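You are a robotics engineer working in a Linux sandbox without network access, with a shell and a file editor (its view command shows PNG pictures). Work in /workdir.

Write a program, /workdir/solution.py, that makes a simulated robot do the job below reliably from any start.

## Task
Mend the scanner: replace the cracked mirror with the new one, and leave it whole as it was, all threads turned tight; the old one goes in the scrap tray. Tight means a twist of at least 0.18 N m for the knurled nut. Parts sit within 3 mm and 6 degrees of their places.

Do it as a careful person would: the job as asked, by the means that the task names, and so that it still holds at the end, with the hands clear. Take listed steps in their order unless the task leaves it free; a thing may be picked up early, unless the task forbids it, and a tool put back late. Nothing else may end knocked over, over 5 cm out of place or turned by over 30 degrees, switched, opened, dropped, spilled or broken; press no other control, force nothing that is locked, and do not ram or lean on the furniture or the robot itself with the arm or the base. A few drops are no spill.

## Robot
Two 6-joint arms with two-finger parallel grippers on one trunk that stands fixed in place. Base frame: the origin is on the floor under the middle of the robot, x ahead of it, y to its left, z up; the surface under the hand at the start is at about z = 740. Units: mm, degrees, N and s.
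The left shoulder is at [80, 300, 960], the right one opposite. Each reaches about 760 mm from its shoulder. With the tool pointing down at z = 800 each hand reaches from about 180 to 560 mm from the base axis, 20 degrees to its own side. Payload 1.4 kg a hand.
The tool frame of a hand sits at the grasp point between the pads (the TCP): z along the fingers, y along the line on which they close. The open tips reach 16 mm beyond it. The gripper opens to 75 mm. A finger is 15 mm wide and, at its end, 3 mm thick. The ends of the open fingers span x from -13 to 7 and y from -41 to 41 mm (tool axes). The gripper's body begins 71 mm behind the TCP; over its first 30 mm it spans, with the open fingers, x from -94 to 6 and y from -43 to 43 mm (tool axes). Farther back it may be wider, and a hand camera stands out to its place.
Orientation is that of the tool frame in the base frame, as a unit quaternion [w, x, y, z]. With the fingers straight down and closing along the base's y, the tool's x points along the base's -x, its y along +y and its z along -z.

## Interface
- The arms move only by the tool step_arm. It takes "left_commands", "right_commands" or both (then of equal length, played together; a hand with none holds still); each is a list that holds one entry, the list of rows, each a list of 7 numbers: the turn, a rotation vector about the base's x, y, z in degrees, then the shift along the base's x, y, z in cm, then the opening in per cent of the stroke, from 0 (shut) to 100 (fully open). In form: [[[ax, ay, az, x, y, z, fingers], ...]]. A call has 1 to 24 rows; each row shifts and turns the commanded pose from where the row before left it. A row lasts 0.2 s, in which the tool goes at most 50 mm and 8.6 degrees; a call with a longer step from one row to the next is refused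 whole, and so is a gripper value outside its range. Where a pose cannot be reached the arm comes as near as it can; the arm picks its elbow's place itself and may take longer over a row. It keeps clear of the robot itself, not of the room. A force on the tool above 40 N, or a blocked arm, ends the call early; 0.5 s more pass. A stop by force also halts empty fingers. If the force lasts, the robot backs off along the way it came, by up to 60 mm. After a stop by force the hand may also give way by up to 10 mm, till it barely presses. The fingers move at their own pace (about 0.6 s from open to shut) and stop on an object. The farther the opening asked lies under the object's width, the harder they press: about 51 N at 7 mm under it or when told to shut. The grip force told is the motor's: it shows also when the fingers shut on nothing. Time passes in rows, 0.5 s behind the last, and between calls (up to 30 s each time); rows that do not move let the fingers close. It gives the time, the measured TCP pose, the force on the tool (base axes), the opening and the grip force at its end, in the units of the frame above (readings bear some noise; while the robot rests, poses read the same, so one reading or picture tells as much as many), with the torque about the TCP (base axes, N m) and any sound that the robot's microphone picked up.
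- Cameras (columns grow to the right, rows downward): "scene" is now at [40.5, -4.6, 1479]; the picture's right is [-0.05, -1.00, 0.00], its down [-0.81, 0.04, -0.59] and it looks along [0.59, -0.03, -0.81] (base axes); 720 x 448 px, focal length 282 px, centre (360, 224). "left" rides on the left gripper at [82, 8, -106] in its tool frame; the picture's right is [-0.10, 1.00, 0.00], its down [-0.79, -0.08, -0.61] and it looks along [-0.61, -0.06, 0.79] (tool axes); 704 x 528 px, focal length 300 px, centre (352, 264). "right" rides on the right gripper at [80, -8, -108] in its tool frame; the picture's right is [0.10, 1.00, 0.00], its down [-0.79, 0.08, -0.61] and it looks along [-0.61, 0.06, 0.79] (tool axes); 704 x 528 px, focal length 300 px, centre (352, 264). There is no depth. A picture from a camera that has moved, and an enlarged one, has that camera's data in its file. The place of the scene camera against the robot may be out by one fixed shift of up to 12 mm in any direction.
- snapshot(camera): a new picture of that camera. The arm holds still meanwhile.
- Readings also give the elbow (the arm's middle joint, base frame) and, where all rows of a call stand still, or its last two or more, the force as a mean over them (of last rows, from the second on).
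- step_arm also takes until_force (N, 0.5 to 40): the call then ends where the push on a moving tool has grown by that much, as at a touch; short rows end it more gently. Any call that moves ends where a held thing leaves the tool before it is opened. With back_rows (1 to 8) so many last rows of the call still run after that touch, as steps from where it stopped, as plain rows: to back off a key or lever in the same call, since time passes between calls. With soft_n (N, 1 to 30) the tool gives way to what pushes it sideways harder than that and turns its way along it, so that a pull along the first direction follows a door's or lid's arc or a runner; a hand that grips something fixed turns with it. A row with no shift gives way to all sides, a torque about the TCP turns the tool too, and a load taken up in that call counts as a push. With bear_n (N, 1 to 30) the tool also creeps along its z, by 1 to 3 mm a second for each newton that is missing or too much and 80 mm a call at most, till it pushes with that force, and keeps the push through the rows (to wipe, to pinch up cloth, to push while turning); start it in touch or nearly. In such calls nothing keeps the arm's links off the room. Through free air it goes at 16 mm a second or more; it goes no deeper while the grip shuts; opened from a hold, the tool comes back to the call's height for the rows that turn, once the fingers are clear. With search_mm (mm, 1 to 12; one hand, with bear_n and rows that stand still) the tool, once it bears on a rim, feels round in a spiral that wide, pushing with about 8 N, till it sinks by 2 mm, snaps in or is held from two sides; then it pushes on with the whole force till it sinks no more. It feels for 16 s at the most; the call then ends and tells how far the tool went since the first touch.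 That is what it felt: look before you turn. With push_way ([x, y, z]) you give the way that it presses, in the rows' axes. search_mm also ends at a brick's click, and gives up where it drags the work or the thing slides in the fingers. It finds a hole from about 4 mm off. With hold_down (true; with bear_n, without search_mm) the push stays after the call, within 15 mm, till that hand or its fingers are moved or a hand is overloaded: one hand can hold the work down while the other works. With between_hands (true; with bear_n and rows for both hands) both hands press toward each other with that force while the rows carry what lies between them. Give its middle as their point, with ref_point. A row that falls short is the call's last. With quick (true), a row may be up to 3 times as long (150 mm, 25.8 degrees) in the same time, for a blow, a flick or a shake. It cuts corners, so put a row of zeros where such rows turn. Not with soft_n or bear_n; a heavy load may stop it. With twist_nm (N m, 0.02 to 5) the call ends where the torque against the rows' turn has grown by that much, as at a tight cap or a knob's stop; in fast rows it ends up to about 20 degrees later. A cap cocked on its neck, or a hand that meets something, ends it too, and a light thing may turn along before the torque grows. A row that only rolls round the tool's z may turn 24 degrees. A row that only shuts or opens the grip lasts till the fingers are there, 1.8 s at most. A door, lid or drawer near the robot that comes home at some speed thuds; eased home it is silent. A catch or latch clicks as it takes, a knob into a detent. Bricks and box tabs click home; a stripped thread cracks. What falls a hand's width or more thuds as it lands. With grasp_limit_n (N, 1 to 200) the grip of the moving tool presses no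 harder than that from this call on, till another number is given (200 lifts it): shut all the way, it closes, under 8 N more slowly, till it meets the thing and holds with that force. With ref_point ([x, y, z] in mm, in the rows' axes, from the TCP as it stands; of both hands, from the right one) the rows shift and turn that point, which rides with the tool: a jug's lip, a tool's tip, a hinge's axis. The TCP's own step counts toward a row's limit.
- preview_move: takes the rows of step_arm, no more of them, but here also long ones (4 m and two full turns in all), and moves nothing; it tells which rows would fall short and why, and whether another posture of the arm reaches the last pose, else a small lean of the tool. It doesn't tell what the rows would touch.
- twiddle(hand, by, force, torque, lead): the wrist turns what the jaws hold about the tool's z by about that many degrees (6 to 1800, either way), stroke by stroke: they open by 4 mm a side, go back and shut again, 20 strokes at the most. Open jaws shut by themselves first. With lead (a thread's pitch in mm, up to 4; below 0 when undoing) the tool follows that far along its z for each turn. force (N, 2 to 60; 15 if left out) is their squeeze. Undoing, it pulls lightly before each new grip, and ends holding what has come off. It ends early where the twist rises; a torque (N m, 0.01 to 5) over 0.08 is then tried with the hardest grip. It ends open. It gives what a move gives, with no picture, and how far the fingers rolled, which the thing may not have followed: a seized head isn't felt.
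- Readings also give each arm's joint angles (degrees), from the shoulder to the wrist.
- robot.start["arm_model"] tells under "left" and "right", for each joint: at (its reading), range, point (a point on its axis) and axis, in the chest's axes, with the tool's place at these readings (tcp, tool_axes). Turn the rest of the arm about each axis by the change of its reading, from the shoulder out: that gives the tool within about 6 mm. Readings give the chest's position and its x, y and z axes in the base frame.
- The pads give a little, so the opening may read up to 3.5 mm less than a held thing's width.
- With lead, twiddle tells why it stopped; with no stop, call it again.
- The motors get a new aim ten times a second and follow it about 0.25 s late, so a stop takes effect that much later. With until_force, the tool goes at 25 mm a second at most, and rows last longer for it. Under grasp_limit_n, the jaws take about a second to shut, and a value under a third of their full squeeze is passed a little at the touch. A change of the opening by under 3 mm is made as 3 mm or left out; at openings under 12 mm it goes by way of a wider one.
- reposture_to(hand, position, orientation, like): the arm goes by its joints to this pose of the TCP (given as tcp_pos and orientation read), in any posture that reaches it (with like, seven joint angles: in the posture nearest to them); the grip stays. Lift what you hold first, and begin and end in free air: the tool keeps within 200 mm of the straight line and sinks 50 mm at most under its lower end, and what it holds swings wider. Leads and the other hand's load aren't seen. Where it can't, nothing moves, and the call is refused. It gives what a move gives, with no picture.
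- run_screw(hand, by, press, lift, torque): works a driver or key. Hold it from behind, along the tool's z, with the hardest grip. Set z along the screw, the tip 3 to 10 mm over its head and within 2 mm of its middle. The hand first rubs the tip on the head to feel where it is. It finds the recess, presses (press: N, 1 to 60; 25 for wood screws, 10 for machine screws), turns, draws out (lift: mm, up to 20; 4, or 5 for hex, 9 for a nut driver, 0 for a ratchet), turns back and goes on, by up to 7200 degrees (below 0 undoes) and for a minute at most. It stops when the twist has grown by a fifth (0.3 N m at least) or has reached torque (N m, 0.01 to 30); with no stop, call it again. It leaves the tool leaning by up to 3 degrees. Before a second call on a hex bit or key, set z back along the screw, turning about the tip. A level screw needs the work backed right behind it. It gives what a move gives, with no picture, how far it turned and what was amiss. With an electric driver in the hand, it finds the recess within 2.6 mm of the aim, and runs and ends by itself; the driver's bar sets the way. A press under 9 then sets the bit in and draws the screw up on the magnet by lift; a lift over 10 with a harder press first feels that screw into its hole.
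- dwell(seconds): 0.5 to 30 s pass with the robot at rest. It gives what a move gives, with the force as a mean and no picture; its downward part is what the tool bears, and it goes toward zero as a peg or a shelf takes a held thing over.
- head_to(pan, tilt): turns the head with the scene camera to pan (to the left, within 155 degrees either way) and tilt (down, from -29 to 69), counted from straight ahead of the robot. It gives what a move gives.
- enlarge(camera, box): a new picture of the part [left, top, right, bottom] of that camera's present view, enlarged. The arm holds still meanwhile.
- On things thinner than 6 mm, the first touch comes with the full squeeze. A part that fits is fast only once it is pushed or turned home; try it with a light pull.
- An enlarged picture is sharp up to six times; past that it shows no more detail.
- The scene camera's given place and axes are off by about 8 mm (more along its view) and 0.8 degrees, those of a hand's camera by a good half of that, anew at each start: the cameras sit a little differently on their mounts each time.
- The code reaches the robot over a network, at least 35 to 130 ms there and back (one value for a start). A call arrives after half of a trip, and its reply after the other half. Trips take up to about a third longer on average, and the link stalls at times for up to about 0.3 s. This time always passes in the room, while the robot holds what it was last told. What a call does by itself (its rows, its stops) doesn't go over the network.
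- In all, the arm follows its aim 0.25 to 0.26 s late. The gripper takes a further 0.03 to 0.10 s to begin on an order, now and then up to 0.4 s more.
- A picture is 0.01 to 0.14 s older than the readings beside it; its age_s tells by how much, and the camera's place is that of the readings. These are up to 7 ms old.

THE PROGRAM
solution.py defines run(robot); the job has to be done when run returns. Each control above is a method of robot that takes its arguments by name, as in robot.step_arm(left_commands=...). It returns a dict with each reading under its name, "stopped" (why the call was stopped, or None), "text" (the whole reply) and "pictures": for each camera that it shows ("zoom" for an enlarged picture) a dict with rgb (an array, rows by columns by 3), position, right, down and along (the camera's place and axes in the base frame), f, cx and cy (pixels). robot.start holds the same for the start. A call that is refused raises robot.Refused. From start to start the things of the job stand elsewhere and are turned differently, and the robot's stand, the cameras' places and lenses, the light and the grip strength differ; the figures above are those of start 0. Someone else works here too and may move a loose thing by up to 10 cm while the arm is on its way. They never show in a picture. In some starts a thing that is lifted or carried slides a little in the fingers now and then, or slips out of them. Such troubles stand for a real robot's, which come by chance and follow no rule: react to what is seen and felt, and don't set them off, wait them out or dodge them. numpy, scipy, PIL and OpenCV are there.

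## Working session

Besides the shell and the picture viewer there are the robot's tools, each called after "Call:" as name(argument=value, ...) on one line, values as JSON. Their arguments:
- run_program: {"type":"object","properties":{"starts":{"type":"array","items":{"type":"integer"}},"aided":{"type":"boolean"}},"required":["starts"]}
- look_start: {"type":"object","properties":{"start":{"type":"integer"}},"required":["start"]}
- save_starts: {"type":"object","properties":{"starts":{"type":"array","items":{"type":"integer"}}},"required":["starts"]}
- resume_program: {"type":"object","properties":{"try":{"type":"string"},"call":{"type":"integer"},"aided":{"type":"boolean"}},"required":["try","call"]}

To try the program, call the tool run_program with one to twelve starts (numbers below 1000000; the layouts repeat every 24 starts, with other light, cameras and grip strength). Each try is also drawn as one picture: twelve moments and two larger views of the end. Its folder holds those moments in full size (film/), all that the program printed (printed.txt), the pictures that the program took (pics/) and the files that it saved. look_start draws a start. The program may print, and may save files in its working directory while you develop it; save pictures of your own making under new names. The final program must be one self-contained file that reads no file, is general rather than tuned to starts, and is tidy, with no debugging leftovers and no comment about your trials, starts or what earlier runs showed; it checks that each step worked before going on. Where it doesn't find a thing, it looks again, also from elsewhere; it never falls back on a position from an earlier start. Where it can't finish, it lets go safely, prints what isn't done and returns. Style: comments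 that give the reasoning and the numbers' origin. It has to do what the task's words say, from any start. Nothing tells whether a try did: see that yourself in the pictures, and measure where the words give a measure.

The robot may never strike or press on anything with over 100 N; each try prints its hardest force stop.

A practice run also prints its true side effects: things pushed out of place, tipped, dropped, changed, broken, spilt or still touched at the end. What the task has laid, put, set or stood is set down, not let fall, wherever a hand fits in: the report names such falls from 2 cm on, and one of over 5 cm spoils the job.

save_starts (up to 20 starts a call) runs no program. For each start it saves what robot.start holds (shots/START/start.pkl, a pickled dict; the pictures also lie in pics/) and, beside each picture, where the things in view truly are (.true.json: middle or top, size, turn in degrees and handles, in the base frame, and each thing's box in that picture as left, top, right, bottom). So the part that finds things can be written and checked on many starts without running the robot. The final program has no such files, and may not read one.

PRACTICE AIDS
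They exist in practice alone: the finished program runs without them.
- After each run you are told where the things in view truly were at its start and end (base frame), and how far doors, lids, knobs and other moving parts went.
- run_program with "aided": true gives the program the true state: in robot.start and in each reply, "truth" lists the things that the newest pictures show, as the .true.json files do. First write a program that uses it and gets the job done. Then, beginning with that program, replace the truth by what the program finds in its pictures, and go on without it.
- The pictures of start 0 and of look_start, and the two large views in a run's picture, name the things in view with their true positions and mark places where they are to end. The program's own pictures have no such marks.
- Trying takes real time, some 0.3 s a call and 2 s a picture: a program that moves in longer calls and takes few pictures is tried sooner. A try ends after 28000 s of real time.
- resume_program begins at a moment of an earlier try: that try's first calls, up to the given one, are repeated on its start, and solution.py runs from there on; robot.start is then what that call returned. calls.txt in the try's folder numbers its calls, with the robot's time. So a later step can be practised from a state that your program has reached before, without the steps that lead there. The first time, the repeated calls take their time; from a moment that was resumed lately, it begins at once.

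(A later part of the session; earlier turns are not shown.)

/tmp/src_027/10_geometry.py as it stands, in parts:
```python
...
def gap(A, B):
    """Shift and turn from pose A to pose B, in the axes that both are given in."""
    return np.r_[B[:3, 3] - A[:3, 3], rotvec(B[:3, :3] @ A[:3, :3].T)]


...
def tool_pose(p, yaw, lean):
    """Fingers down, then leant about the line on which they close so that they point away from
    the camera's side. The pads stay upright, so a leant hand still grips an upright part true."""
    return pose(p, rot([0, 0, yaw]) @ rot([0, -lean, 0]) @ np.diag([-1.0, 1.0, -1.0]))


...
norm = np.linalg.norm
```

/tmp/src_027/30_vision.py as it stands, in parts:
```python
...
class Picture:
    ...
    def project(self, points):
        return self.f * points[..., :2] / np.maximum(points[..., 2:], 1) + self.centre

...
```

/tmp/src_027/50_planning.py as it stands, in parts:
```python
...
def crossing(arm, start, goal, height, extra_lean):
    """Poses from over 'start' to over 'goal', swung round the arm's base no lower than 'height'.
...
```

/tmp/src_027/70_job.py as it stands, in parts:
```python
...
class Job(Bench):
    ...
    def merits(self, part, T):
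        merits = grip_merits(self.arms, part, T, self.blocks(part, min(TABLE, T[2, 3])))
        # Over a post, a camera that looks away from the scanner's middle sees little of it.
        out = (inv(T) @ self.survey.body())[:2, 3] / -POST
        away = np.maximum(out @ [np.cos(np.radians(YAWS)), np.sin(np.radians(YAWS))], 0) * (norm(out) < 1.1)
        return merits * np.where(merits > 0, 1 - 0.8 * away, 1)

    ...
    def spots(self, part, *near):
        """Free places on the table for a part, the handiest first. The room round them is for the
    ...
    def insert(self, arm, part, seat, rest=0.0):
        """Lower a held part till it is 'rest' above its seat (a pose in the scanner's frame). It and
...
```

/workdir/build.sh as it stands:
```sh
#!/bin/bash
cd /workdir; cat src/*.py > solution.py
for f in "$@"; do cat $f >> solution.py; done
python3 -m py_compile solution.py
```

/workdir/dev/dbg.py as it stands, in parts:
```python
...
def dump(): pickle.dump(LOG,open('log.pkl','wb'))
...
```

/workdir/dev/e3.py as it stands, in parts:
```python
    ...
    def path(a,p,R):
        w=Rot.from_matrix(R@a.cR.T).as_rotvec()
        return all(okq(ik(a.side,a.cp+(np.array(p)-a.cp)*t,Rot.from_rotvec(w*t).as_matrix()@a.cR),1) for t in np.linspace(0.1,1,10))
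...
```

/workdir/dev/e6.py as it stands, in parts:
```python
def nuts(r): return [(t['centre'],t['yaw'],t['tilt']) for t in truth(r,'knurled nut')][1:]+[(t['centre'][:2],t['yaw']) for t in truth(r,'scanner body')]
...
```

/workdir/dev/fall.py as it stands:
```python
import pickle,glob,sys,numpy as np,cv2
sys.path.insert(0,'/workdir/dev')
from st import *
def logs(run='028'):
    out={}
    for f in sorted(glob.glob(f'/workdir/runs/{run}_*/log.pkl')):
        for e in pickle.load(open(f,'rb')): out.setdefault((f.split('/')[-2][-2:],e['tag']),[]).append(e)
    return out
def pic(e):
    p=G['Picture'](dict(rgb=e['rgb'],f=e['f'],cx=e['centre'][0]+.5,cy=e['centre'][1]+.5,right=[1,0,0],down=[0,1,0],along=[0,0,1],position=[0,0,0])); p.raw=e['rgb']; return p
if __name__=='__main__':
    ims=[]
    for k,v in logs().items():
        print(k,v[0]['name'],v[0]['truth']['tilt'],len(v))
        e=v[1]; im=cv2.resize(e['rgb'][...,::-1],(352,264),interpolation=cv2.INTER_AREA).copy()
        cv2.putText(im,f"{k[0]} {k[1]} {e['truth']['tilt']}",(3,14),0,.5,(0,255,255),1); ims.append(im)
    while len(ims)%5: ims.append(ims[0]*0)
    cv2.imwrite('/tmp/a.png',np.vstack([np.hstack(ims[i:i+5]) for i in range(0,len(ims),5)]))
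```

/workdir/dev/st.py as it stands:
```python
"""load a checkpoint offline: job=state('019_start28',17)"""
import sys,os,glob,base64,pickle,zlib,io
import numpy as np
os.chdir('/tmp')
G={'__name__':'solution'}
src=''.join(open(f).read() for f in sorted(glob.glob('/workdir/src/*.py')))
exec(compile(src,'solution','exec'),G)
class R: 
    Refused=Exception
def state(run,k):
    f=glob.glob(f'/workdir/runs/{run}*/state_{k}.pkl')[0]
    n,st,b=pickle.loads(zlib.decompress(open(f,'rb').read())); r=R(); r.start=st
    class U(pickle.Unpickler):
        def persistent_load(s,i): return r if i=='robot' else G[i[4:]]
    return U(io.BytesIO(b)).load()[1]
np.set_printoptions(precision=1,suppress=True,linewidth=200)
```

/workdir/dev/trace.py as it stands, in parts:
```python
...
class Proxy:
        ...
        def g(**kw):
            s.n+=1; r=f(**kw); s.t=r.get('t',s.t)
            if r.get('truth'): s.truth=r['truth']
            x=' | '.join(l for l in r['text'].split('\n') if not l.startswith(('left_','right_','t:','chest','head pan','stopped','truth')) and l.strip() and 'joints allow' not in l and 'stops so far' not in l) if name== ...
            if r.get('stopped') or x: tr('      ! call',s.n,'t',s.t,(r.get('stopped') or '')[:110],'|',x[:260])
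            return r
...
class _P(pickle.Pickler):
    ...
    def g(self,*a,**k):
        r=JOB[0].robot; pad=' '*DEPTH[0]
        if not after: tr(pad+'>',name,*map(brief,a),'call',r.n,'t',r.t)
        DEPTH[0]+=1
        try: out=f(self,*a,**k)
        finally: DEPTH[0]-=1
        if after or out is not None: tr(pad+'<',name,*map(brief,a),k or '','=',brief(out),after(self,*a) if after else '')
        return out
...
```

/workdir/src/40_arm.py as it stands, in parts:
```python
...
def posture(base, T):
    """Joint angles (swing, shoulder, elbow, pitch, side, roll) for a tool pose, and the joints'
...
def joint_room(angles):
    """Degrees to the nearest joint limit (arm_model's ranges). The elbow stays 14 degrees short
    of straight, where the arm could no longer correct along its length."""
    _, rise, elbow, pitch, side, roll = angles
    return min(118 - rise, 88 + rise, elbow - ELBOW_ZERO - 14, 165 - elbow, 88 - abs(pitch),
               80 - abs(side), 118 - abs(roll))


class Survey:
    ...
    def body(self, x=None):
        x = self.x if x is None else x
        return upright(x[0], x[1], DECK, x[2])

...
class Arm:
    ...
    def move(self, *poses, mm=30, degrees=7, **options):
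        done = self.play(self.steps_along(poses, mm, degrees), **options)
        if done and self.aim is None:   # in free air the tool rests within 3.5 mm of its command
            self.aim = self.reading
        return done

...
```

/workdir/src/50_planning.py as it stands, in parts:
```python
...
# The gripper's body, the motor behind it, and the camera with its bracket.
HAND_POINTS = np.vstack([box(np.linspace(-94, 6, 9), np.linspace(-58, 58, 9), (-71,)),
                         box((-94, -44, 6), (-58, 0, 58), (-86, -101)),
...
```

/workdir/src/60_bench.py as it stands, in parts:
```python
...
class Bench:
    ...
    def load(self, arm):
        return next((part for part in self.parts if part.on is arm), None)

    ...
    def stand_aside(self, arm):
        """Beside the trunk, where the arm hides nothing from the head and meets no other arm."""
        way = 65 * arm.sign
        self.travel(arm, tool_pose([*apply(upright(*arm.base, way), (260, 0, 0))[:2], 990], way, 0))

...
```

```bash
cd /workdir && cat > /tmp/prev.py <<'E'

def run(robot):
    import pickle
    job=Job(robot); rng=np.random.default_rng(0); out=[]
    for a in job.arms: job.stand_aside(a)
    arm=job.arms[0]
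    arm.move(*crossing(arm,arm.tool,tool_pose((400,-300,950),0,15),950,0),mm=35,degrees=8)
    while len(out)<1500:
        b=rng.uniform(-70,85); r=rng.uniform(130,420); z=rng.uniform(750,1010)
        p=[arm.base[0]+r*np.cos(np.radians(b)),arm.base[1]+r*np.sin(np.radians(b)),z]
        T=tool_pose(p,b+rng.uniform(-110,110),rng.uniform(-40,48))
        if joint_room(posture(arm.base,T)[0])<2: continue
        s=gap(arm.reading,T)
        try: t=robot.preview_move(right_commands=[[[*map(float,s[3:]),*map(float,s[:3]/10),100.0]]])['text']
        except robot.Refused as e: t='REFUSED '+str(e)
        out.append((T,t))
    pickle.dump((arm.base,out),open('prev.pkl','wb'))
E
./build.sh /tmp/prev.py; cat > /tmp/a.py <<'E'
import sys; sys.path.insert(0,'/workdir/dev')
from st import *
j=state('028_start80',"drop1"); g=G
n=j.nuts[0] if j.nuts[0].on!='scanner' else j.nuts[1]
n.on='table'; n.T=g['upright'](385.3,-66.2,739,175)
print(g['inv'](j.survey.body())@n.T[:,3])
m=j.merits(n,n.T); print(m.max(), np.unravel_index(m.argmax(),m.shape)); print(m[0].max(1),m[1].max(1))
for k,spot in zip(range(4),j.spots(n,n.T)): print(spot[:3,3], j.merits(n,spot).max(2))
E
python3 /tmp/a.py
```

```text
[ 82.7  -2.4 -47.    1. ]
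-0.044160264027595986 (np.int64(0), np.int64(6), np.int64(16))
[-1.  -1.  -1.  -1.  -1.  -0.2 -0.  -0.1] [-1.  -1.  -1.  -1.  -1.  -0.2 -0.  -0.1]
[345. -45. 740.] [[ 0.9  0.8  0.6  0.7  0.5  0.4 -0.  -0.1]
 [ 0.8 -0.2  0.7  0.8  0.5  0.4 -0.  -0.1]]
[315. -75. 740.] [[ 1.   1.1  1.   0.8  0.5  0.4 -0.  -0.1]
 [ 1.   1.1  1.   0.8  0.5  0.4 -0.  -0.1]]
[360.   0. 740.] [[ 1.1  1.1  1.   0.8  0.5  0.4 -0.  -0.1]
 [ 1.   1.1  1.   0.8  0.5  0.4 -0.  -0.1]]
[315. -15. 740.] [[ 1.1  1.1  1.   0.8  0.5  0.4 -0.  -0.1]
 [ 1.1  1.1  1.   0.8  0.5  0.4 -0.  -0.1]]
```

Call:
run_program(starts=[24], aided=true)

```text
start 24: the program ran to its end; ended at 206 s after 1504 calls; force stops 0; side effects: none; picture: runs/029_start24/film.png
truly, at the start (base frame, mm): scanner body middle [504.0, -289.0, 800.0], turned -83.0 degrees; mirror middle [650.0, -280.0, 764.0], turned 129.0 degrees; light shield middle [504.0, -289.0, 795.0], turned -83.0 degrees; scanner window middle [504.0, -289.0, 812.0], turned -83.0 degrees; laser head middle [504.0, -289.0, 854.0], turned -83.0 degrees; knurled nut middle [498.0, -238.0, 854.0], turned -83.0 degrees; knurled nut middle [511.0, -341.0, 854.0], turned -83.0 degrees; cracked mirror middle [504.0, -289.0, 810.0], turned -83.0 degrees; scan scrap top [562.0, -98.0, 744.0], turned -106.0 degrees; scrap tray middle [562.0, -98.0, 755.0], turned -106.0 degrees
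truly, at the end (base frame, mm): scanner body middle [504.0, -289.0, 800.0], turned -83.0 degrees; mirror middle [650.0, -280.0, 764.0], turned 129.0 degrees; light shield middle [504.0, -289.0, 795.0], turned -83.0 degrees; scanner window middle [504.0, -289.0, 812.0], turned -83.0 degrees; laser head middle [504.0, -289.0, 854.0], turned -83.0 degrees; knurled nut middle [498.0, -238.0, 854.0], turned -83.0 degrees; knurled nut middle [511.0, -341.0, 854.0], turned -83.0 degrees; cracked mirror middle [504.0, -289.0, 810.0], turned -83.0 degrees; scan scrap top [562.0, -98.0, 744.0], turned -106.0 degrees; scrap tray middle [562.0, -98.0, 755.0], turned -106.0 degrees
```

```bash
cd /workdir && cat > /tmp/a.py <<'E'
import sys,re,collections; sys.path.insert(0,'/workdir/dev')
from st import *
g=G
base,out=pickle.load(open('/workdir/runs/029_start24/prev.pkl','rb')); print(base)
c=collections.Counter(re.sub(r'[-\d.]+','#',t)[:230] for T,t in out)
for k,v in c.most_common(8): print(v,k)
bad=np.array(["robot's body" in t for T,t in out]); ok=np.array(['short' not in t for T,t in out])
P=np.array([g['apply'](T,g['HAND_POINTS']) for T,t in out])
import cv2
im=np.full((700,1400,3),255,np.uint8)
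for sel,col in ((bad,(0,0,255)),(ok,(0,160,0))):
    for pts in P[sel]:
        p=pts[np.argmin(pts[:,0])]
        cv2.circle(im,(int(350-p[1]*0.8-240),int(600-p[0]*1.5)),2,col,-1)
        cv2.circle(im,(int(850+p[0]*1.5),int(650-(p[2]-740)*1.4)),2,col,-1)
cv2.imwrite('/tmp/a.png',im)
print(bad.sum(),ok.sum())
d=np.array([np.linalg.norm(p[:,:2]-base[:2],axis=1).min() for p in P]); x=P[:,:,0].min(1)
for name,v in (('d',d),('x',x)): print(name,np.percentile(v[bad],[50,90,97,100]),np.percentile(v[ok],[0,1,5,20]))
E
python3 /tmp/a.py
```

```text
[  60.1 -299.8  960.1]
1248 every row is in reach
150 right hand would fall short: row # (row #: the arm would meet the robot's body; short by # mm and # degrees; no clear posture reaches the last pose from here)
90 right hand would fall short: row # (row #: the arm would meet the robot's body; short by # mm and # degrees; no clear posture reaches the last pose from here; it does with the tool turned by [#, #, #] degrees about the base axes)
10 right hand would fall short: row # (row #: the arm would meet the robot's body; short by # mm and # degrees; another posture of the arm reaches the last pose)
2 right hand would fall short: row # (row #: joint # at its end (# is at the shoulder); short by # mm and # degrees; no clear posture reaches the last pose from here)
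250 1248
d [114.4 267.3 308.3 351.2] [  7.2  42.3  76.5 124.8]
x [ 72.7 131.7 147.9 156.7] [-79.4 -30.   21.7 103.3]
```

View /tmp/a.png

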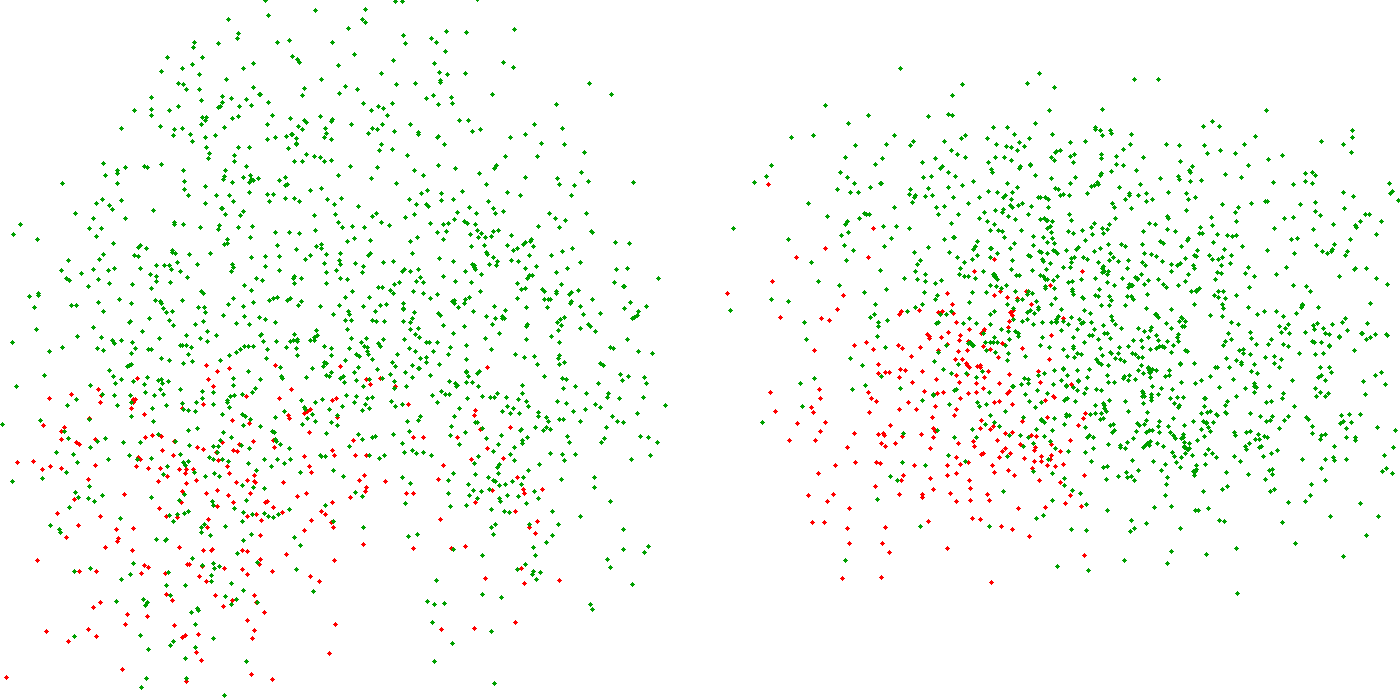

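```bash
cd /workdir && cat >> /tmp/a.py <<'E'
import itertools
best=[]
for hx,hy,top,r in itertools.product((40,60,80,100,120),(280,300,320,340,360),(920,940,960,980,1000),(0,)):
    B=np.array([g['block'](top,r,0,0,hx,hy)])
    dist=np.hypot(*g['distances'](P.reshape(-1,3),B)).reshape(len(P),-1).min(1)
    m=dist[bad].max(); best.append(((dist[ok]<m).sum(),hx,hy,top,round(m,1)))
print(sorted(best)[:8])
E
python3 /tmp/a.py | tail -1; python3 - <<'E'
import sys; sys.path.insert(0,'/workdir/dev')
from st import *
g=G
for s in (1,-1):
    way=65*s; base=np.array([60,300*s,960]); T=g['tool_pose']([*g['apply'](g['upright'](*base,way),(260,0,0))[:2],990],way,0)
    p=g['apply'](T,g['HAND_POINTS']); print(T[:3,3],p.min(0),p.max(0))
E
```

```text
[(np.int64(304), 40, 360, 920, np.float64(131.3)), (np.int64(313), 60, 360, 920, np.float64(116.4)), (np.int64(315), 80, 360, 920, np.float64(104.2)), (np.int64(338), 100, 360, 920, np.float64(95.4)), (np.int64(352), 40, 360, 940, np.float64(131.3)), (np.int64(357), 60, 360, 940, np.float64(116.4)), (np.int64(368), 40, 340, 920, np.float64(144.6)), (np.int64(371), 80, 360, 940, np.float64(104.2))]
[169.9 535.6 990. ] [ 101.5  428.6 1061. ] [ 262.2  645.3 1190. ]
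[ 169.9 -535.6  990. ] [ 101.5 -645.3 1061. ] [ 262.2 -428.6 1190. ]
```

```bash
cd /workdir && cat > /tmp/b.py <<'E'
import sys,re,itertools; sys.path.insert(0,'/workdir/dev')
from st import *
g=G
base,out=pickle.load(open('/workdir/runs/029_start24/prev.pkl','rb'))
bad=np.array(["robot's body" in t for T,t in out]); ok=np.array(['short' not in t for T,t in out])
sets={'cam':[[82,-8,-106]],'tcp':[[0,0,0]],'wrist':[[-44,0,-166]],'body':[[-44,0,-80]],'cam+body+tcp+wrist':[[82,-8,-106],[-44,0,-80],[0,0,0],[-44,0,-166]],'cam+body':[[82,-8,-106],[-44,0,-80]],'cam+wrist':[[82,-8,-106],[-44,0,-166]],'axis':[[0,0,0],[-44,0,-80],[-44,0,-166]]}
for name,pts in sets.items():
    P=np.array([g['apply'](T,pts) for T,t in out]); best=[]
    for hx,hy,top in itertools.product((0,40,80,120,160,200),(240,280,320,360,400,440),(840,880,920,960,1000)):
        B=np.array([g['block'](top,0,0,0,hx,hy)])
        dist=np.hypot(*g['distances'](P.reshape(-1,3),B)).reshape(len(P),-1).min(1)
        m=dist[bad].max(); best.append((int((dist[ok]<m).sum()),hx,hy,top,float(round(m,1))))
    print(name,sorted(best)[:3])
import cv2
im=np.full((700,1500,3),255,np.uint8)
for k,pt in enumerate(([82,-8,-106],[-44,0,-80],[0,0,0])):
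  for sel,col in ((ok,(0,160,0)),(bad,(0,0,255))):
    for (T,t) in [o for o,s in zip(out,sel) if s]:
        p=g['apply'](T,pt)
        if 830<g['apply'](T,[-44,0,-80])[2]<1000: cv2.circle(im,(int(k*500+60-p[1]*0.55),int(600-p[0]*1.1)),2,col,-1)
cv2.imwrite('/tmp/a.png',im)
E
python3 /tmp/b.py
```

```text
cam [(664, 40, 280, 840, 295.9), (675, 40, 320, 840, 289.9), (679, 0, 280, 840, 329.8)]
tcp [(533, 160, 440, 840, 142.3), (563, 120, 440, 840, 172.8), (578, 160, 440, 880, 132.8)]
wrist [(323, 40, 320, 880, 276.7), (326, 0, 320, 840, 328.6), (327, 80, 360, 920, 221.9)]
body [(416, 0, 320, 840, 304.8), (416, 80, 360, 880, 218.7), (427, 40, 360, 840, 267.2)]
cam+body+tcp+wrist [(345, 40, 360, 840, 193.0), (354, 80, 400, 840, 159.2), (361, 40, 400, 840, 191.3)]
cam+body [(276, 80, 360, 840, 177.8), (292, 120, 400, 880, 128.9), (305, 80, 400, 840, 177.8)]
cam+wrist [(482, 80, 360, 920, 181.2), (484, 80, 320, 840, 230.2), (486, 0, 360, 880, 258.1)]
axis [(485, 120, 360, 920, 148.5), (489, 40, 320, 920, 229.4), (493, 0, 320, 920, 267.6)]
```

View /tmp/a.png

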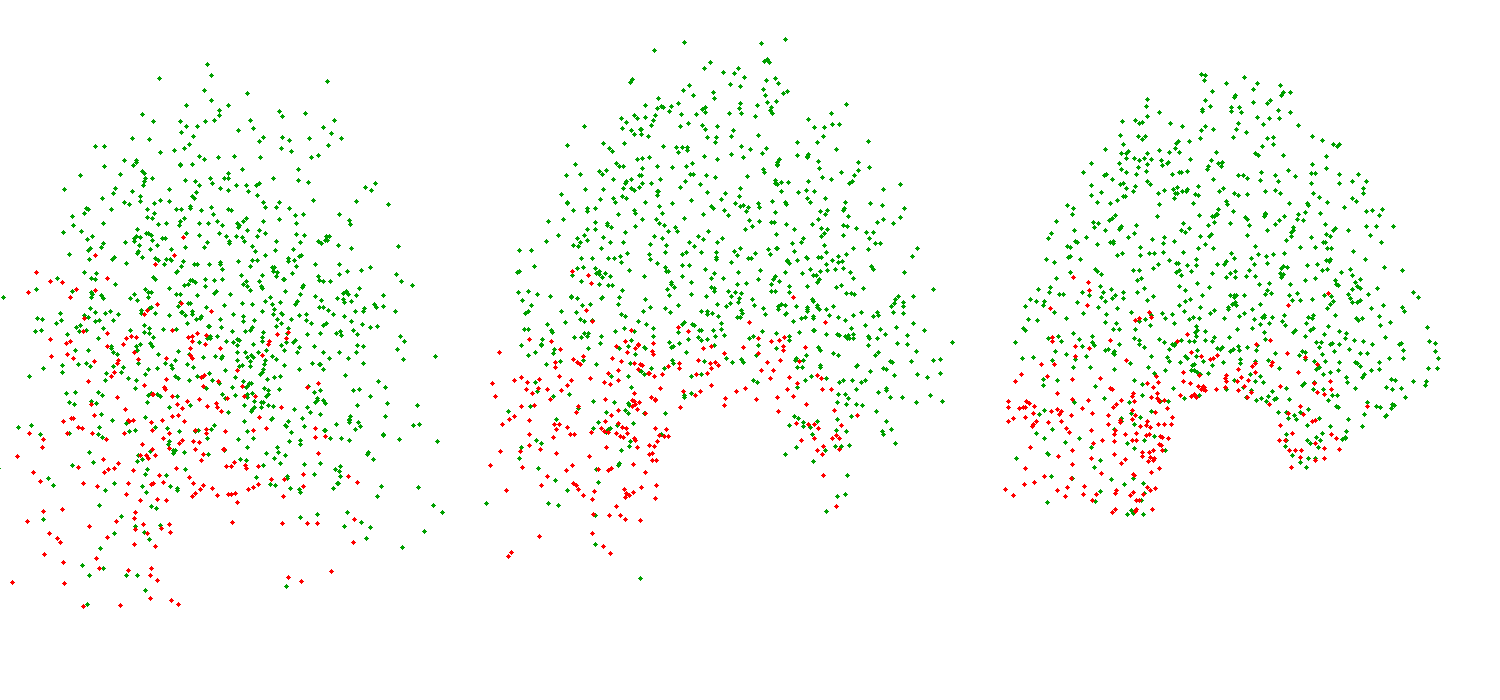

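```bash
cd /workdir && cat > /tmp/a.py <<'E'
import sys; sys.path.insert(0,'/workdir/dev')
from fall import *
ims=[]
def crop(im,c,h=70,s=2.2):
    x,y=map(int,c); im=cv2.copyMakeBorder(im,h,h,h,h,0)[y:y+2*h,x:x+2*h]; return cv2.resize(im,None,fx=s,fy=s,interpolation=cv2.INTER_CUBIC)
for run,n in (('027_start49',58),('027_start59',163),('027_start56',58),('027_start59',166),('028_start80',35)):
    im=cv2.imread(f'/workdir/runs/{run}/fit_{n:04d}.jpg'); m=((im[...,1]>200)&(im[...,0]<90)&(im[...,2]<90))|((im[...,2]>220)&(im[...,1]<50)); ys,xs=np.nonzero(m)
    ims.append(crop(im,(np.median(xs),np.median(ys))))
for k,v in logs().items():
    if v[0]['name']!='nut' or k[0] not in ('72','73','75','76','83'): continue
    for e in v[1:4:2]:
        p=pic(e); c=p.project(G['apply'](G['inv'](e['camera']),np.array(e['truth']['centre'])))
        ims.append(crop(e['rgb'][...,::-1],c))
ims=ims[:15]
cv2.imwrite('/tmp/a.png',np.vstack([np.hstack(ims[i:i+5]) for i in range(0,len(ims),5)]))
E
python3 /tmp/a.py
```

```text
(no output)
```

View /tmp/a.png

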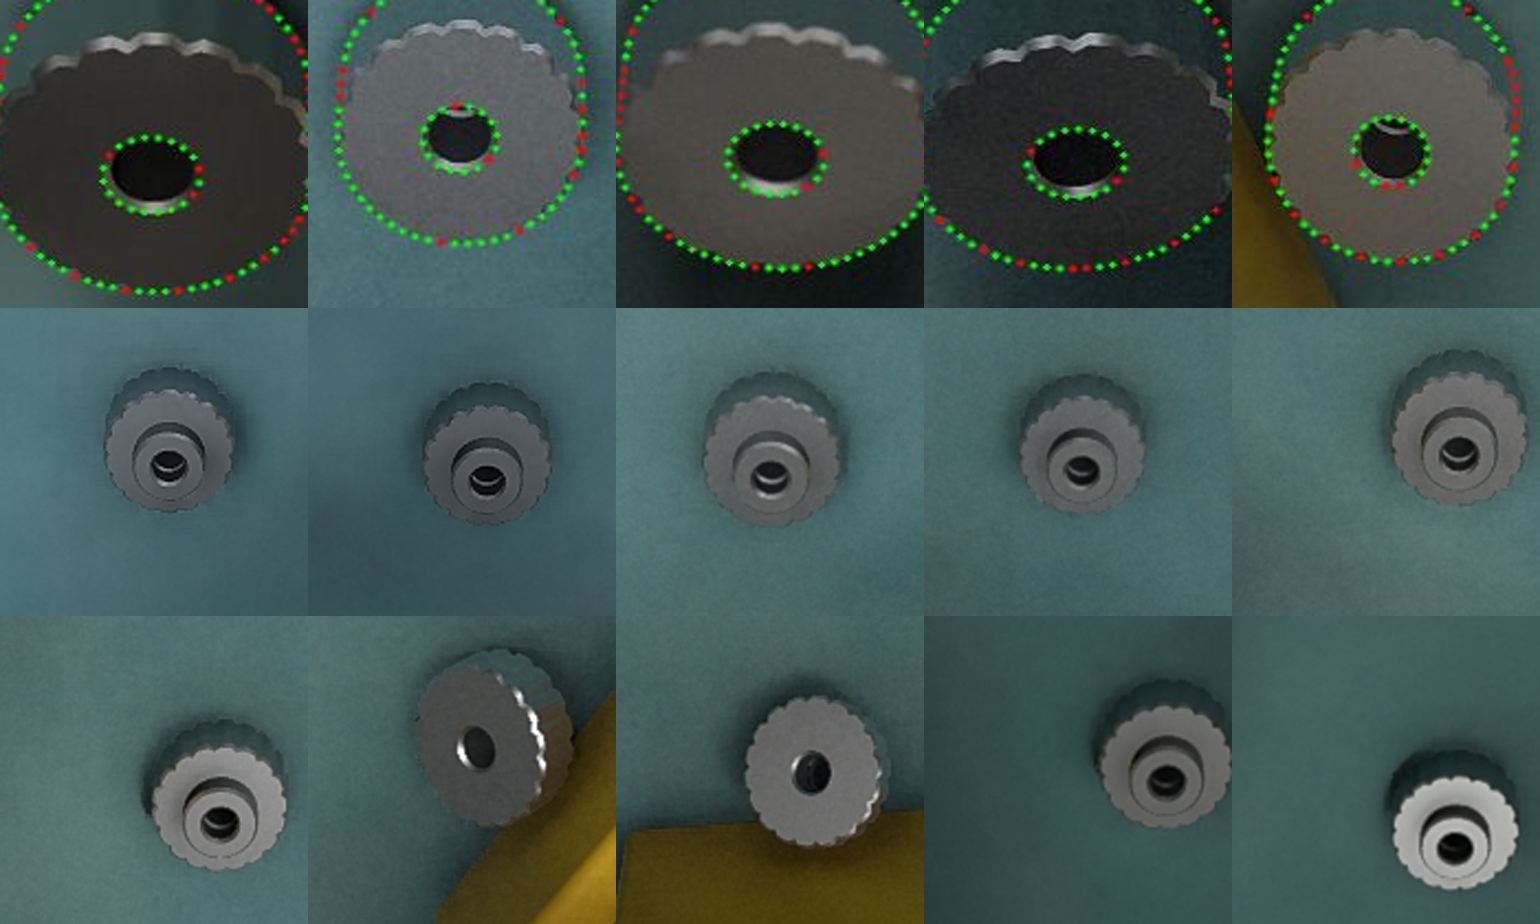

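```bash
cd /workdir && wc -l src/*.py && cat src/10_geometry.py src/20_shapes.py
```

```text
   95 src/10_geometry.py
   83 src/20_shapes.py
  192 src/30_vision.py
   65 src/35_table.py
  261 src/40_arm.py
  145 src/50_planning.py
  305 src/60_bench.py
  411 src/70_job.py
   19 src/90_run.py
 1576 total
"""Mend the laser scanner: take it apart, swap the mirror and build it up again.

Units are mm, degrees, N and N m. A pose is a 4x4 matrix. The "world" is the base frame as the
hand cameras measure it, with the scanner's body as the landmark.
"""
from contextlib import suppress
from functools import reduce
from itertools import chain, product

import cv2
import numpy as np
from scipy.spatial import ConvexHull
from scipy.spatial.transform import Rotation


class Trouble(Exception):
    """A step that has gone wrong."""


# ---------------------------------------------------------------- poses

def rot(vector):
    return Rotation.from_rotvec(np.radians(vector)).as_matrix()


def rotvec(T):
    return np.degrees(Rotation.from_matrix(T[:3, :3]).as_rotvec())


def pose(p=(0, 0, 0), R=np.eye(3)):
    T = np.eye(4)
    T[:3, :3], T[:3, 3] = R, p
    return T


def upright(x, y, z, yaw=0.0):
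    return pose((x, y, z), rot([0, 0, yaw]))


def inv(T):
    return pose(-T[:3, :3].T @ T[:3, 3], T[:3, :3].T)


def apply(T, points):
    return np.asarray(points, float) @ T[:3, :3].T + T[:3, 3]


def nudge(v):
    """The pose of a small shift v[:3] and turn v[3:]."""
    return pose(v[:3], rot(v[3:]))


def gap(A, B):
    """Shift and turn from pose A to pose B, in the axes that both are given in."""
    return np.r_[B[:3, 3] - A[:3, 3], rotvec(B[:3, :3] @ A[:3, :3].T)]


def moved(T, v):
    """The inverse of gap: T shifted by v[:3] and turned by v[3:] about its own origin."""
    return pose(T[:3, 3] + v[:3], rot(v[3:]) @ T[:3, :3])


def raised(T, dz):
    return pose((0, 0, dz)) @ T


def wrap(angle):
    return (angle + 180) % 360 - 180


def yaw_of(T):
    """Turn about the vertical, read off the y axis, which a lean of the hand leaves level."""
    return np.degrees(np.arctan2(-T[0, 1], T[1, 1]))


def levelled(T):
    return upright(*T[:3, 3], yaw_of(T))


def tilt_of(T):
    return np.degrees(np.arccos(np.clip(T[2, 2], -1, 1)))


def tool_pose(p, yaw, lean):
    """Fingers down, then leant about the line on which they close so that they point away from
    the camera's side. The pads stay upright, so a leant hand still grips an upright part true."""
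    return pose(p, rot([0, 0, yaw]) @ rot([0, -lean, 0]) @ np.diag([-1.0, 1.0, -1.0]))


def lean_of(T):
    return np.degrees(np.arctan2(-T[2, 0], -T[2, 2]))


norm = np.linalg.norm


# ---------------------------------------------------------------- shapes

# Typical colours. Only the direction of the difference across an edge is used, so the light may vary.
YELLOW, BLACK, TEAL = (170, 135, 30), (35, 35, 35), (78, 108, 107)
RED, ANY = (150, 35, 30), (np.nan,) * 3
TABLE, DECK = 740.0, 786.0   # heights of the table and of the body's top
POST = 52.0                  # the posts' distance from the spindle


class Solid:
    """A convex piece. Only a piece with 'traced' set has an outline that is true enough to fit."""

    def __init__(self, points, colour=ANY, traced=True):
        hull = ConvexHull(points)
        self.points = np.asarray(points, float)[hull.vertices]
        self.planes = np.unique(hull.equations.round(4), axis=0)
        self.colour, self.traced = colour, traced
        self.middle = (self.points.min(0) + self.points.max(0)) / 2
        self.radius = norm(self.points - self.middle, axis=1).max()


def turned(profile, x=0.0, y=0.0, n=40):
    """Points of a body of revolution from (radius, height) pairs."""
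    a = np.arange(n) * 2 * np.pi / n
    return np.vstack([np.c_[x + r * np.cos(a), y + r * np.sin(a), np.full(n, z)] for r, z in profile])


def cylinder(r, z0, z1, x=0.0, y=0.0, n=40):
    return turned([(r, z0), (r, z1)], x, y, n)


def disc(r, z, x=0.0, slope=0.0):
    """A film on a face, whose outline is a rim, a hole or the mirror's glass."""
    points = cylinder(r, z, z + 0.02, x)
    return points + points[:, 1:2] * [0, 0, slope]


def box(xs, ys, zs):
    return np.array([[x, y, z] for x in xs for y in ys for z in zs], float)


def rounded_box(hx, hy, z0, z1, r):
    a = np.radians([0, 30, 60, 90])
    ball = np.array([[np.cos(e) * np.cos(t), np.cos(e) * np.sin(t), np.sin(e)] for e in a for t in a]) * r
    half = np.array([hx, hy, (z1 - z0) / 2]) - r
    return np.vstack([(half + ball) * s for s in box(*[(-1, 1)] * 3)]) + [0, 0, (z0 + z1) / 2]


# The sizes were measured in many pictures of the parts. The body's origin is the middle of its
# top, every other part's is the middle of its foot.
BODY = ([Solid(rounded_box(67.5, 42.5, -44.4, 0, 3.6), YELLOW),
         Solid(cylinder(32.6, -0.2, 4.7), BLACK)]
        + [Solid(cylinder(2.77, -0.2, 0.4, x, y, 20), BLACK) for x in (-58, 58) for y in (-33, 33)]
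        + [Solid(cylinder(5, -0.1, 52, x, n=16), traced=False) for x in (-POST, POST)]
        + [Solid(cylinder(3, 52, 74, x, n=16), traced=False) for x in (-POST, POST)])
HEAD = [Solid(np.vstack([cylinder(r, 0, 7.9, x) for x, r in ((0, 29.7), (-POST, 11.7), (POST, 11.7))]), BLACK),
        Solid(turned([(16, 7.7), (16, 29.7), (15.35, 31.3), (13.8, 31.95)]), YELLOW),
        Solid(disc(3.9, 7.95, -POST)), Solid(disc(3.9, 7.95, POST))]
NUT = [Solid(cylinder(13.1, 4.8, 14.8)), Solid(disc(3.95, 14.85)), Solid(cylinder(7, 0, 4.9), traced=False)]
WINDOW = [Solid(cylinder(28, 0, 52)), Solid(disc(25.4, 52.05))]
SHIELD = [Solid(turned([(23.5, 0.2), (23.5, 17.2), (22.9, 17.8)])), Solid(disc(16.7, 17.85))]
MIRROR = [Solid(turned([(19.45, 0), (19.45, 2.6), (18.95, 3.1)])),
          Solid(np.vstack([disc(15, 3), disc(15, 34.3, slope=0.9)])), Solid(disc(13.85, 34.55, slope=0.9))]
TRAY = [Solid(np.vstack([cylinder(8, 0.5, 30, x, y, 24) for x in (-57, 57) for y in (-47, 47)]), RED)]
TRAY_WALLS = [Solid(box(xs, ys, (0, 30)), RED) for s in (-1, 1)
              for xs, ys in (((62 * s, 65 * s), (-55, 55)), ((-65, 65), (52 * s, 55 * s)))]

# A finger's outline in the tool frame, y counted from its pad: back edge, end, tip, outer edge.
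FINGER = np.array([[-46.9, 2.02, -32.4], [-11.6, -0.32, 7.1], [4.87, -0.09, 15.47],
                   [6.16, 2.69, 15.52], [6.34, 7.63, -12.74], [6.61, 15.03, -30.92]])


def hand_solids(width, margin=0.0):
    """The fingers and the gripper's body in the tool frame, as far as they hide things."""
    m = margin
    tip = [[5 + m, -m, 16 + m], [6.5 + m, 3 + m, 16 + m], [-12 - m, -m, 7.5 + m], [-12 - m, 3.5 + m, 7.5 + m],
           [6.5 + m, -m, -13], [6.5 + m, 8 + m, -13], [-30 - m, -m, -13], [-30 - m, 8 + m, -13]]
    root = tip[4:] + [[x, y, -71] for x in (7 + m, -84 - m) for y in (-m, 32 + m)]
    solids = [Solid((np.array(piece) + [0, width / 2, 0]) * [1, s, 1], BLACK, False)
              for piece in (tip, root) for s in (-1, 1)]
    return solids + [Solid(box((-94, 8 + m), (-60, 60), (-100, -60 + m)), BLACK, False)]
```

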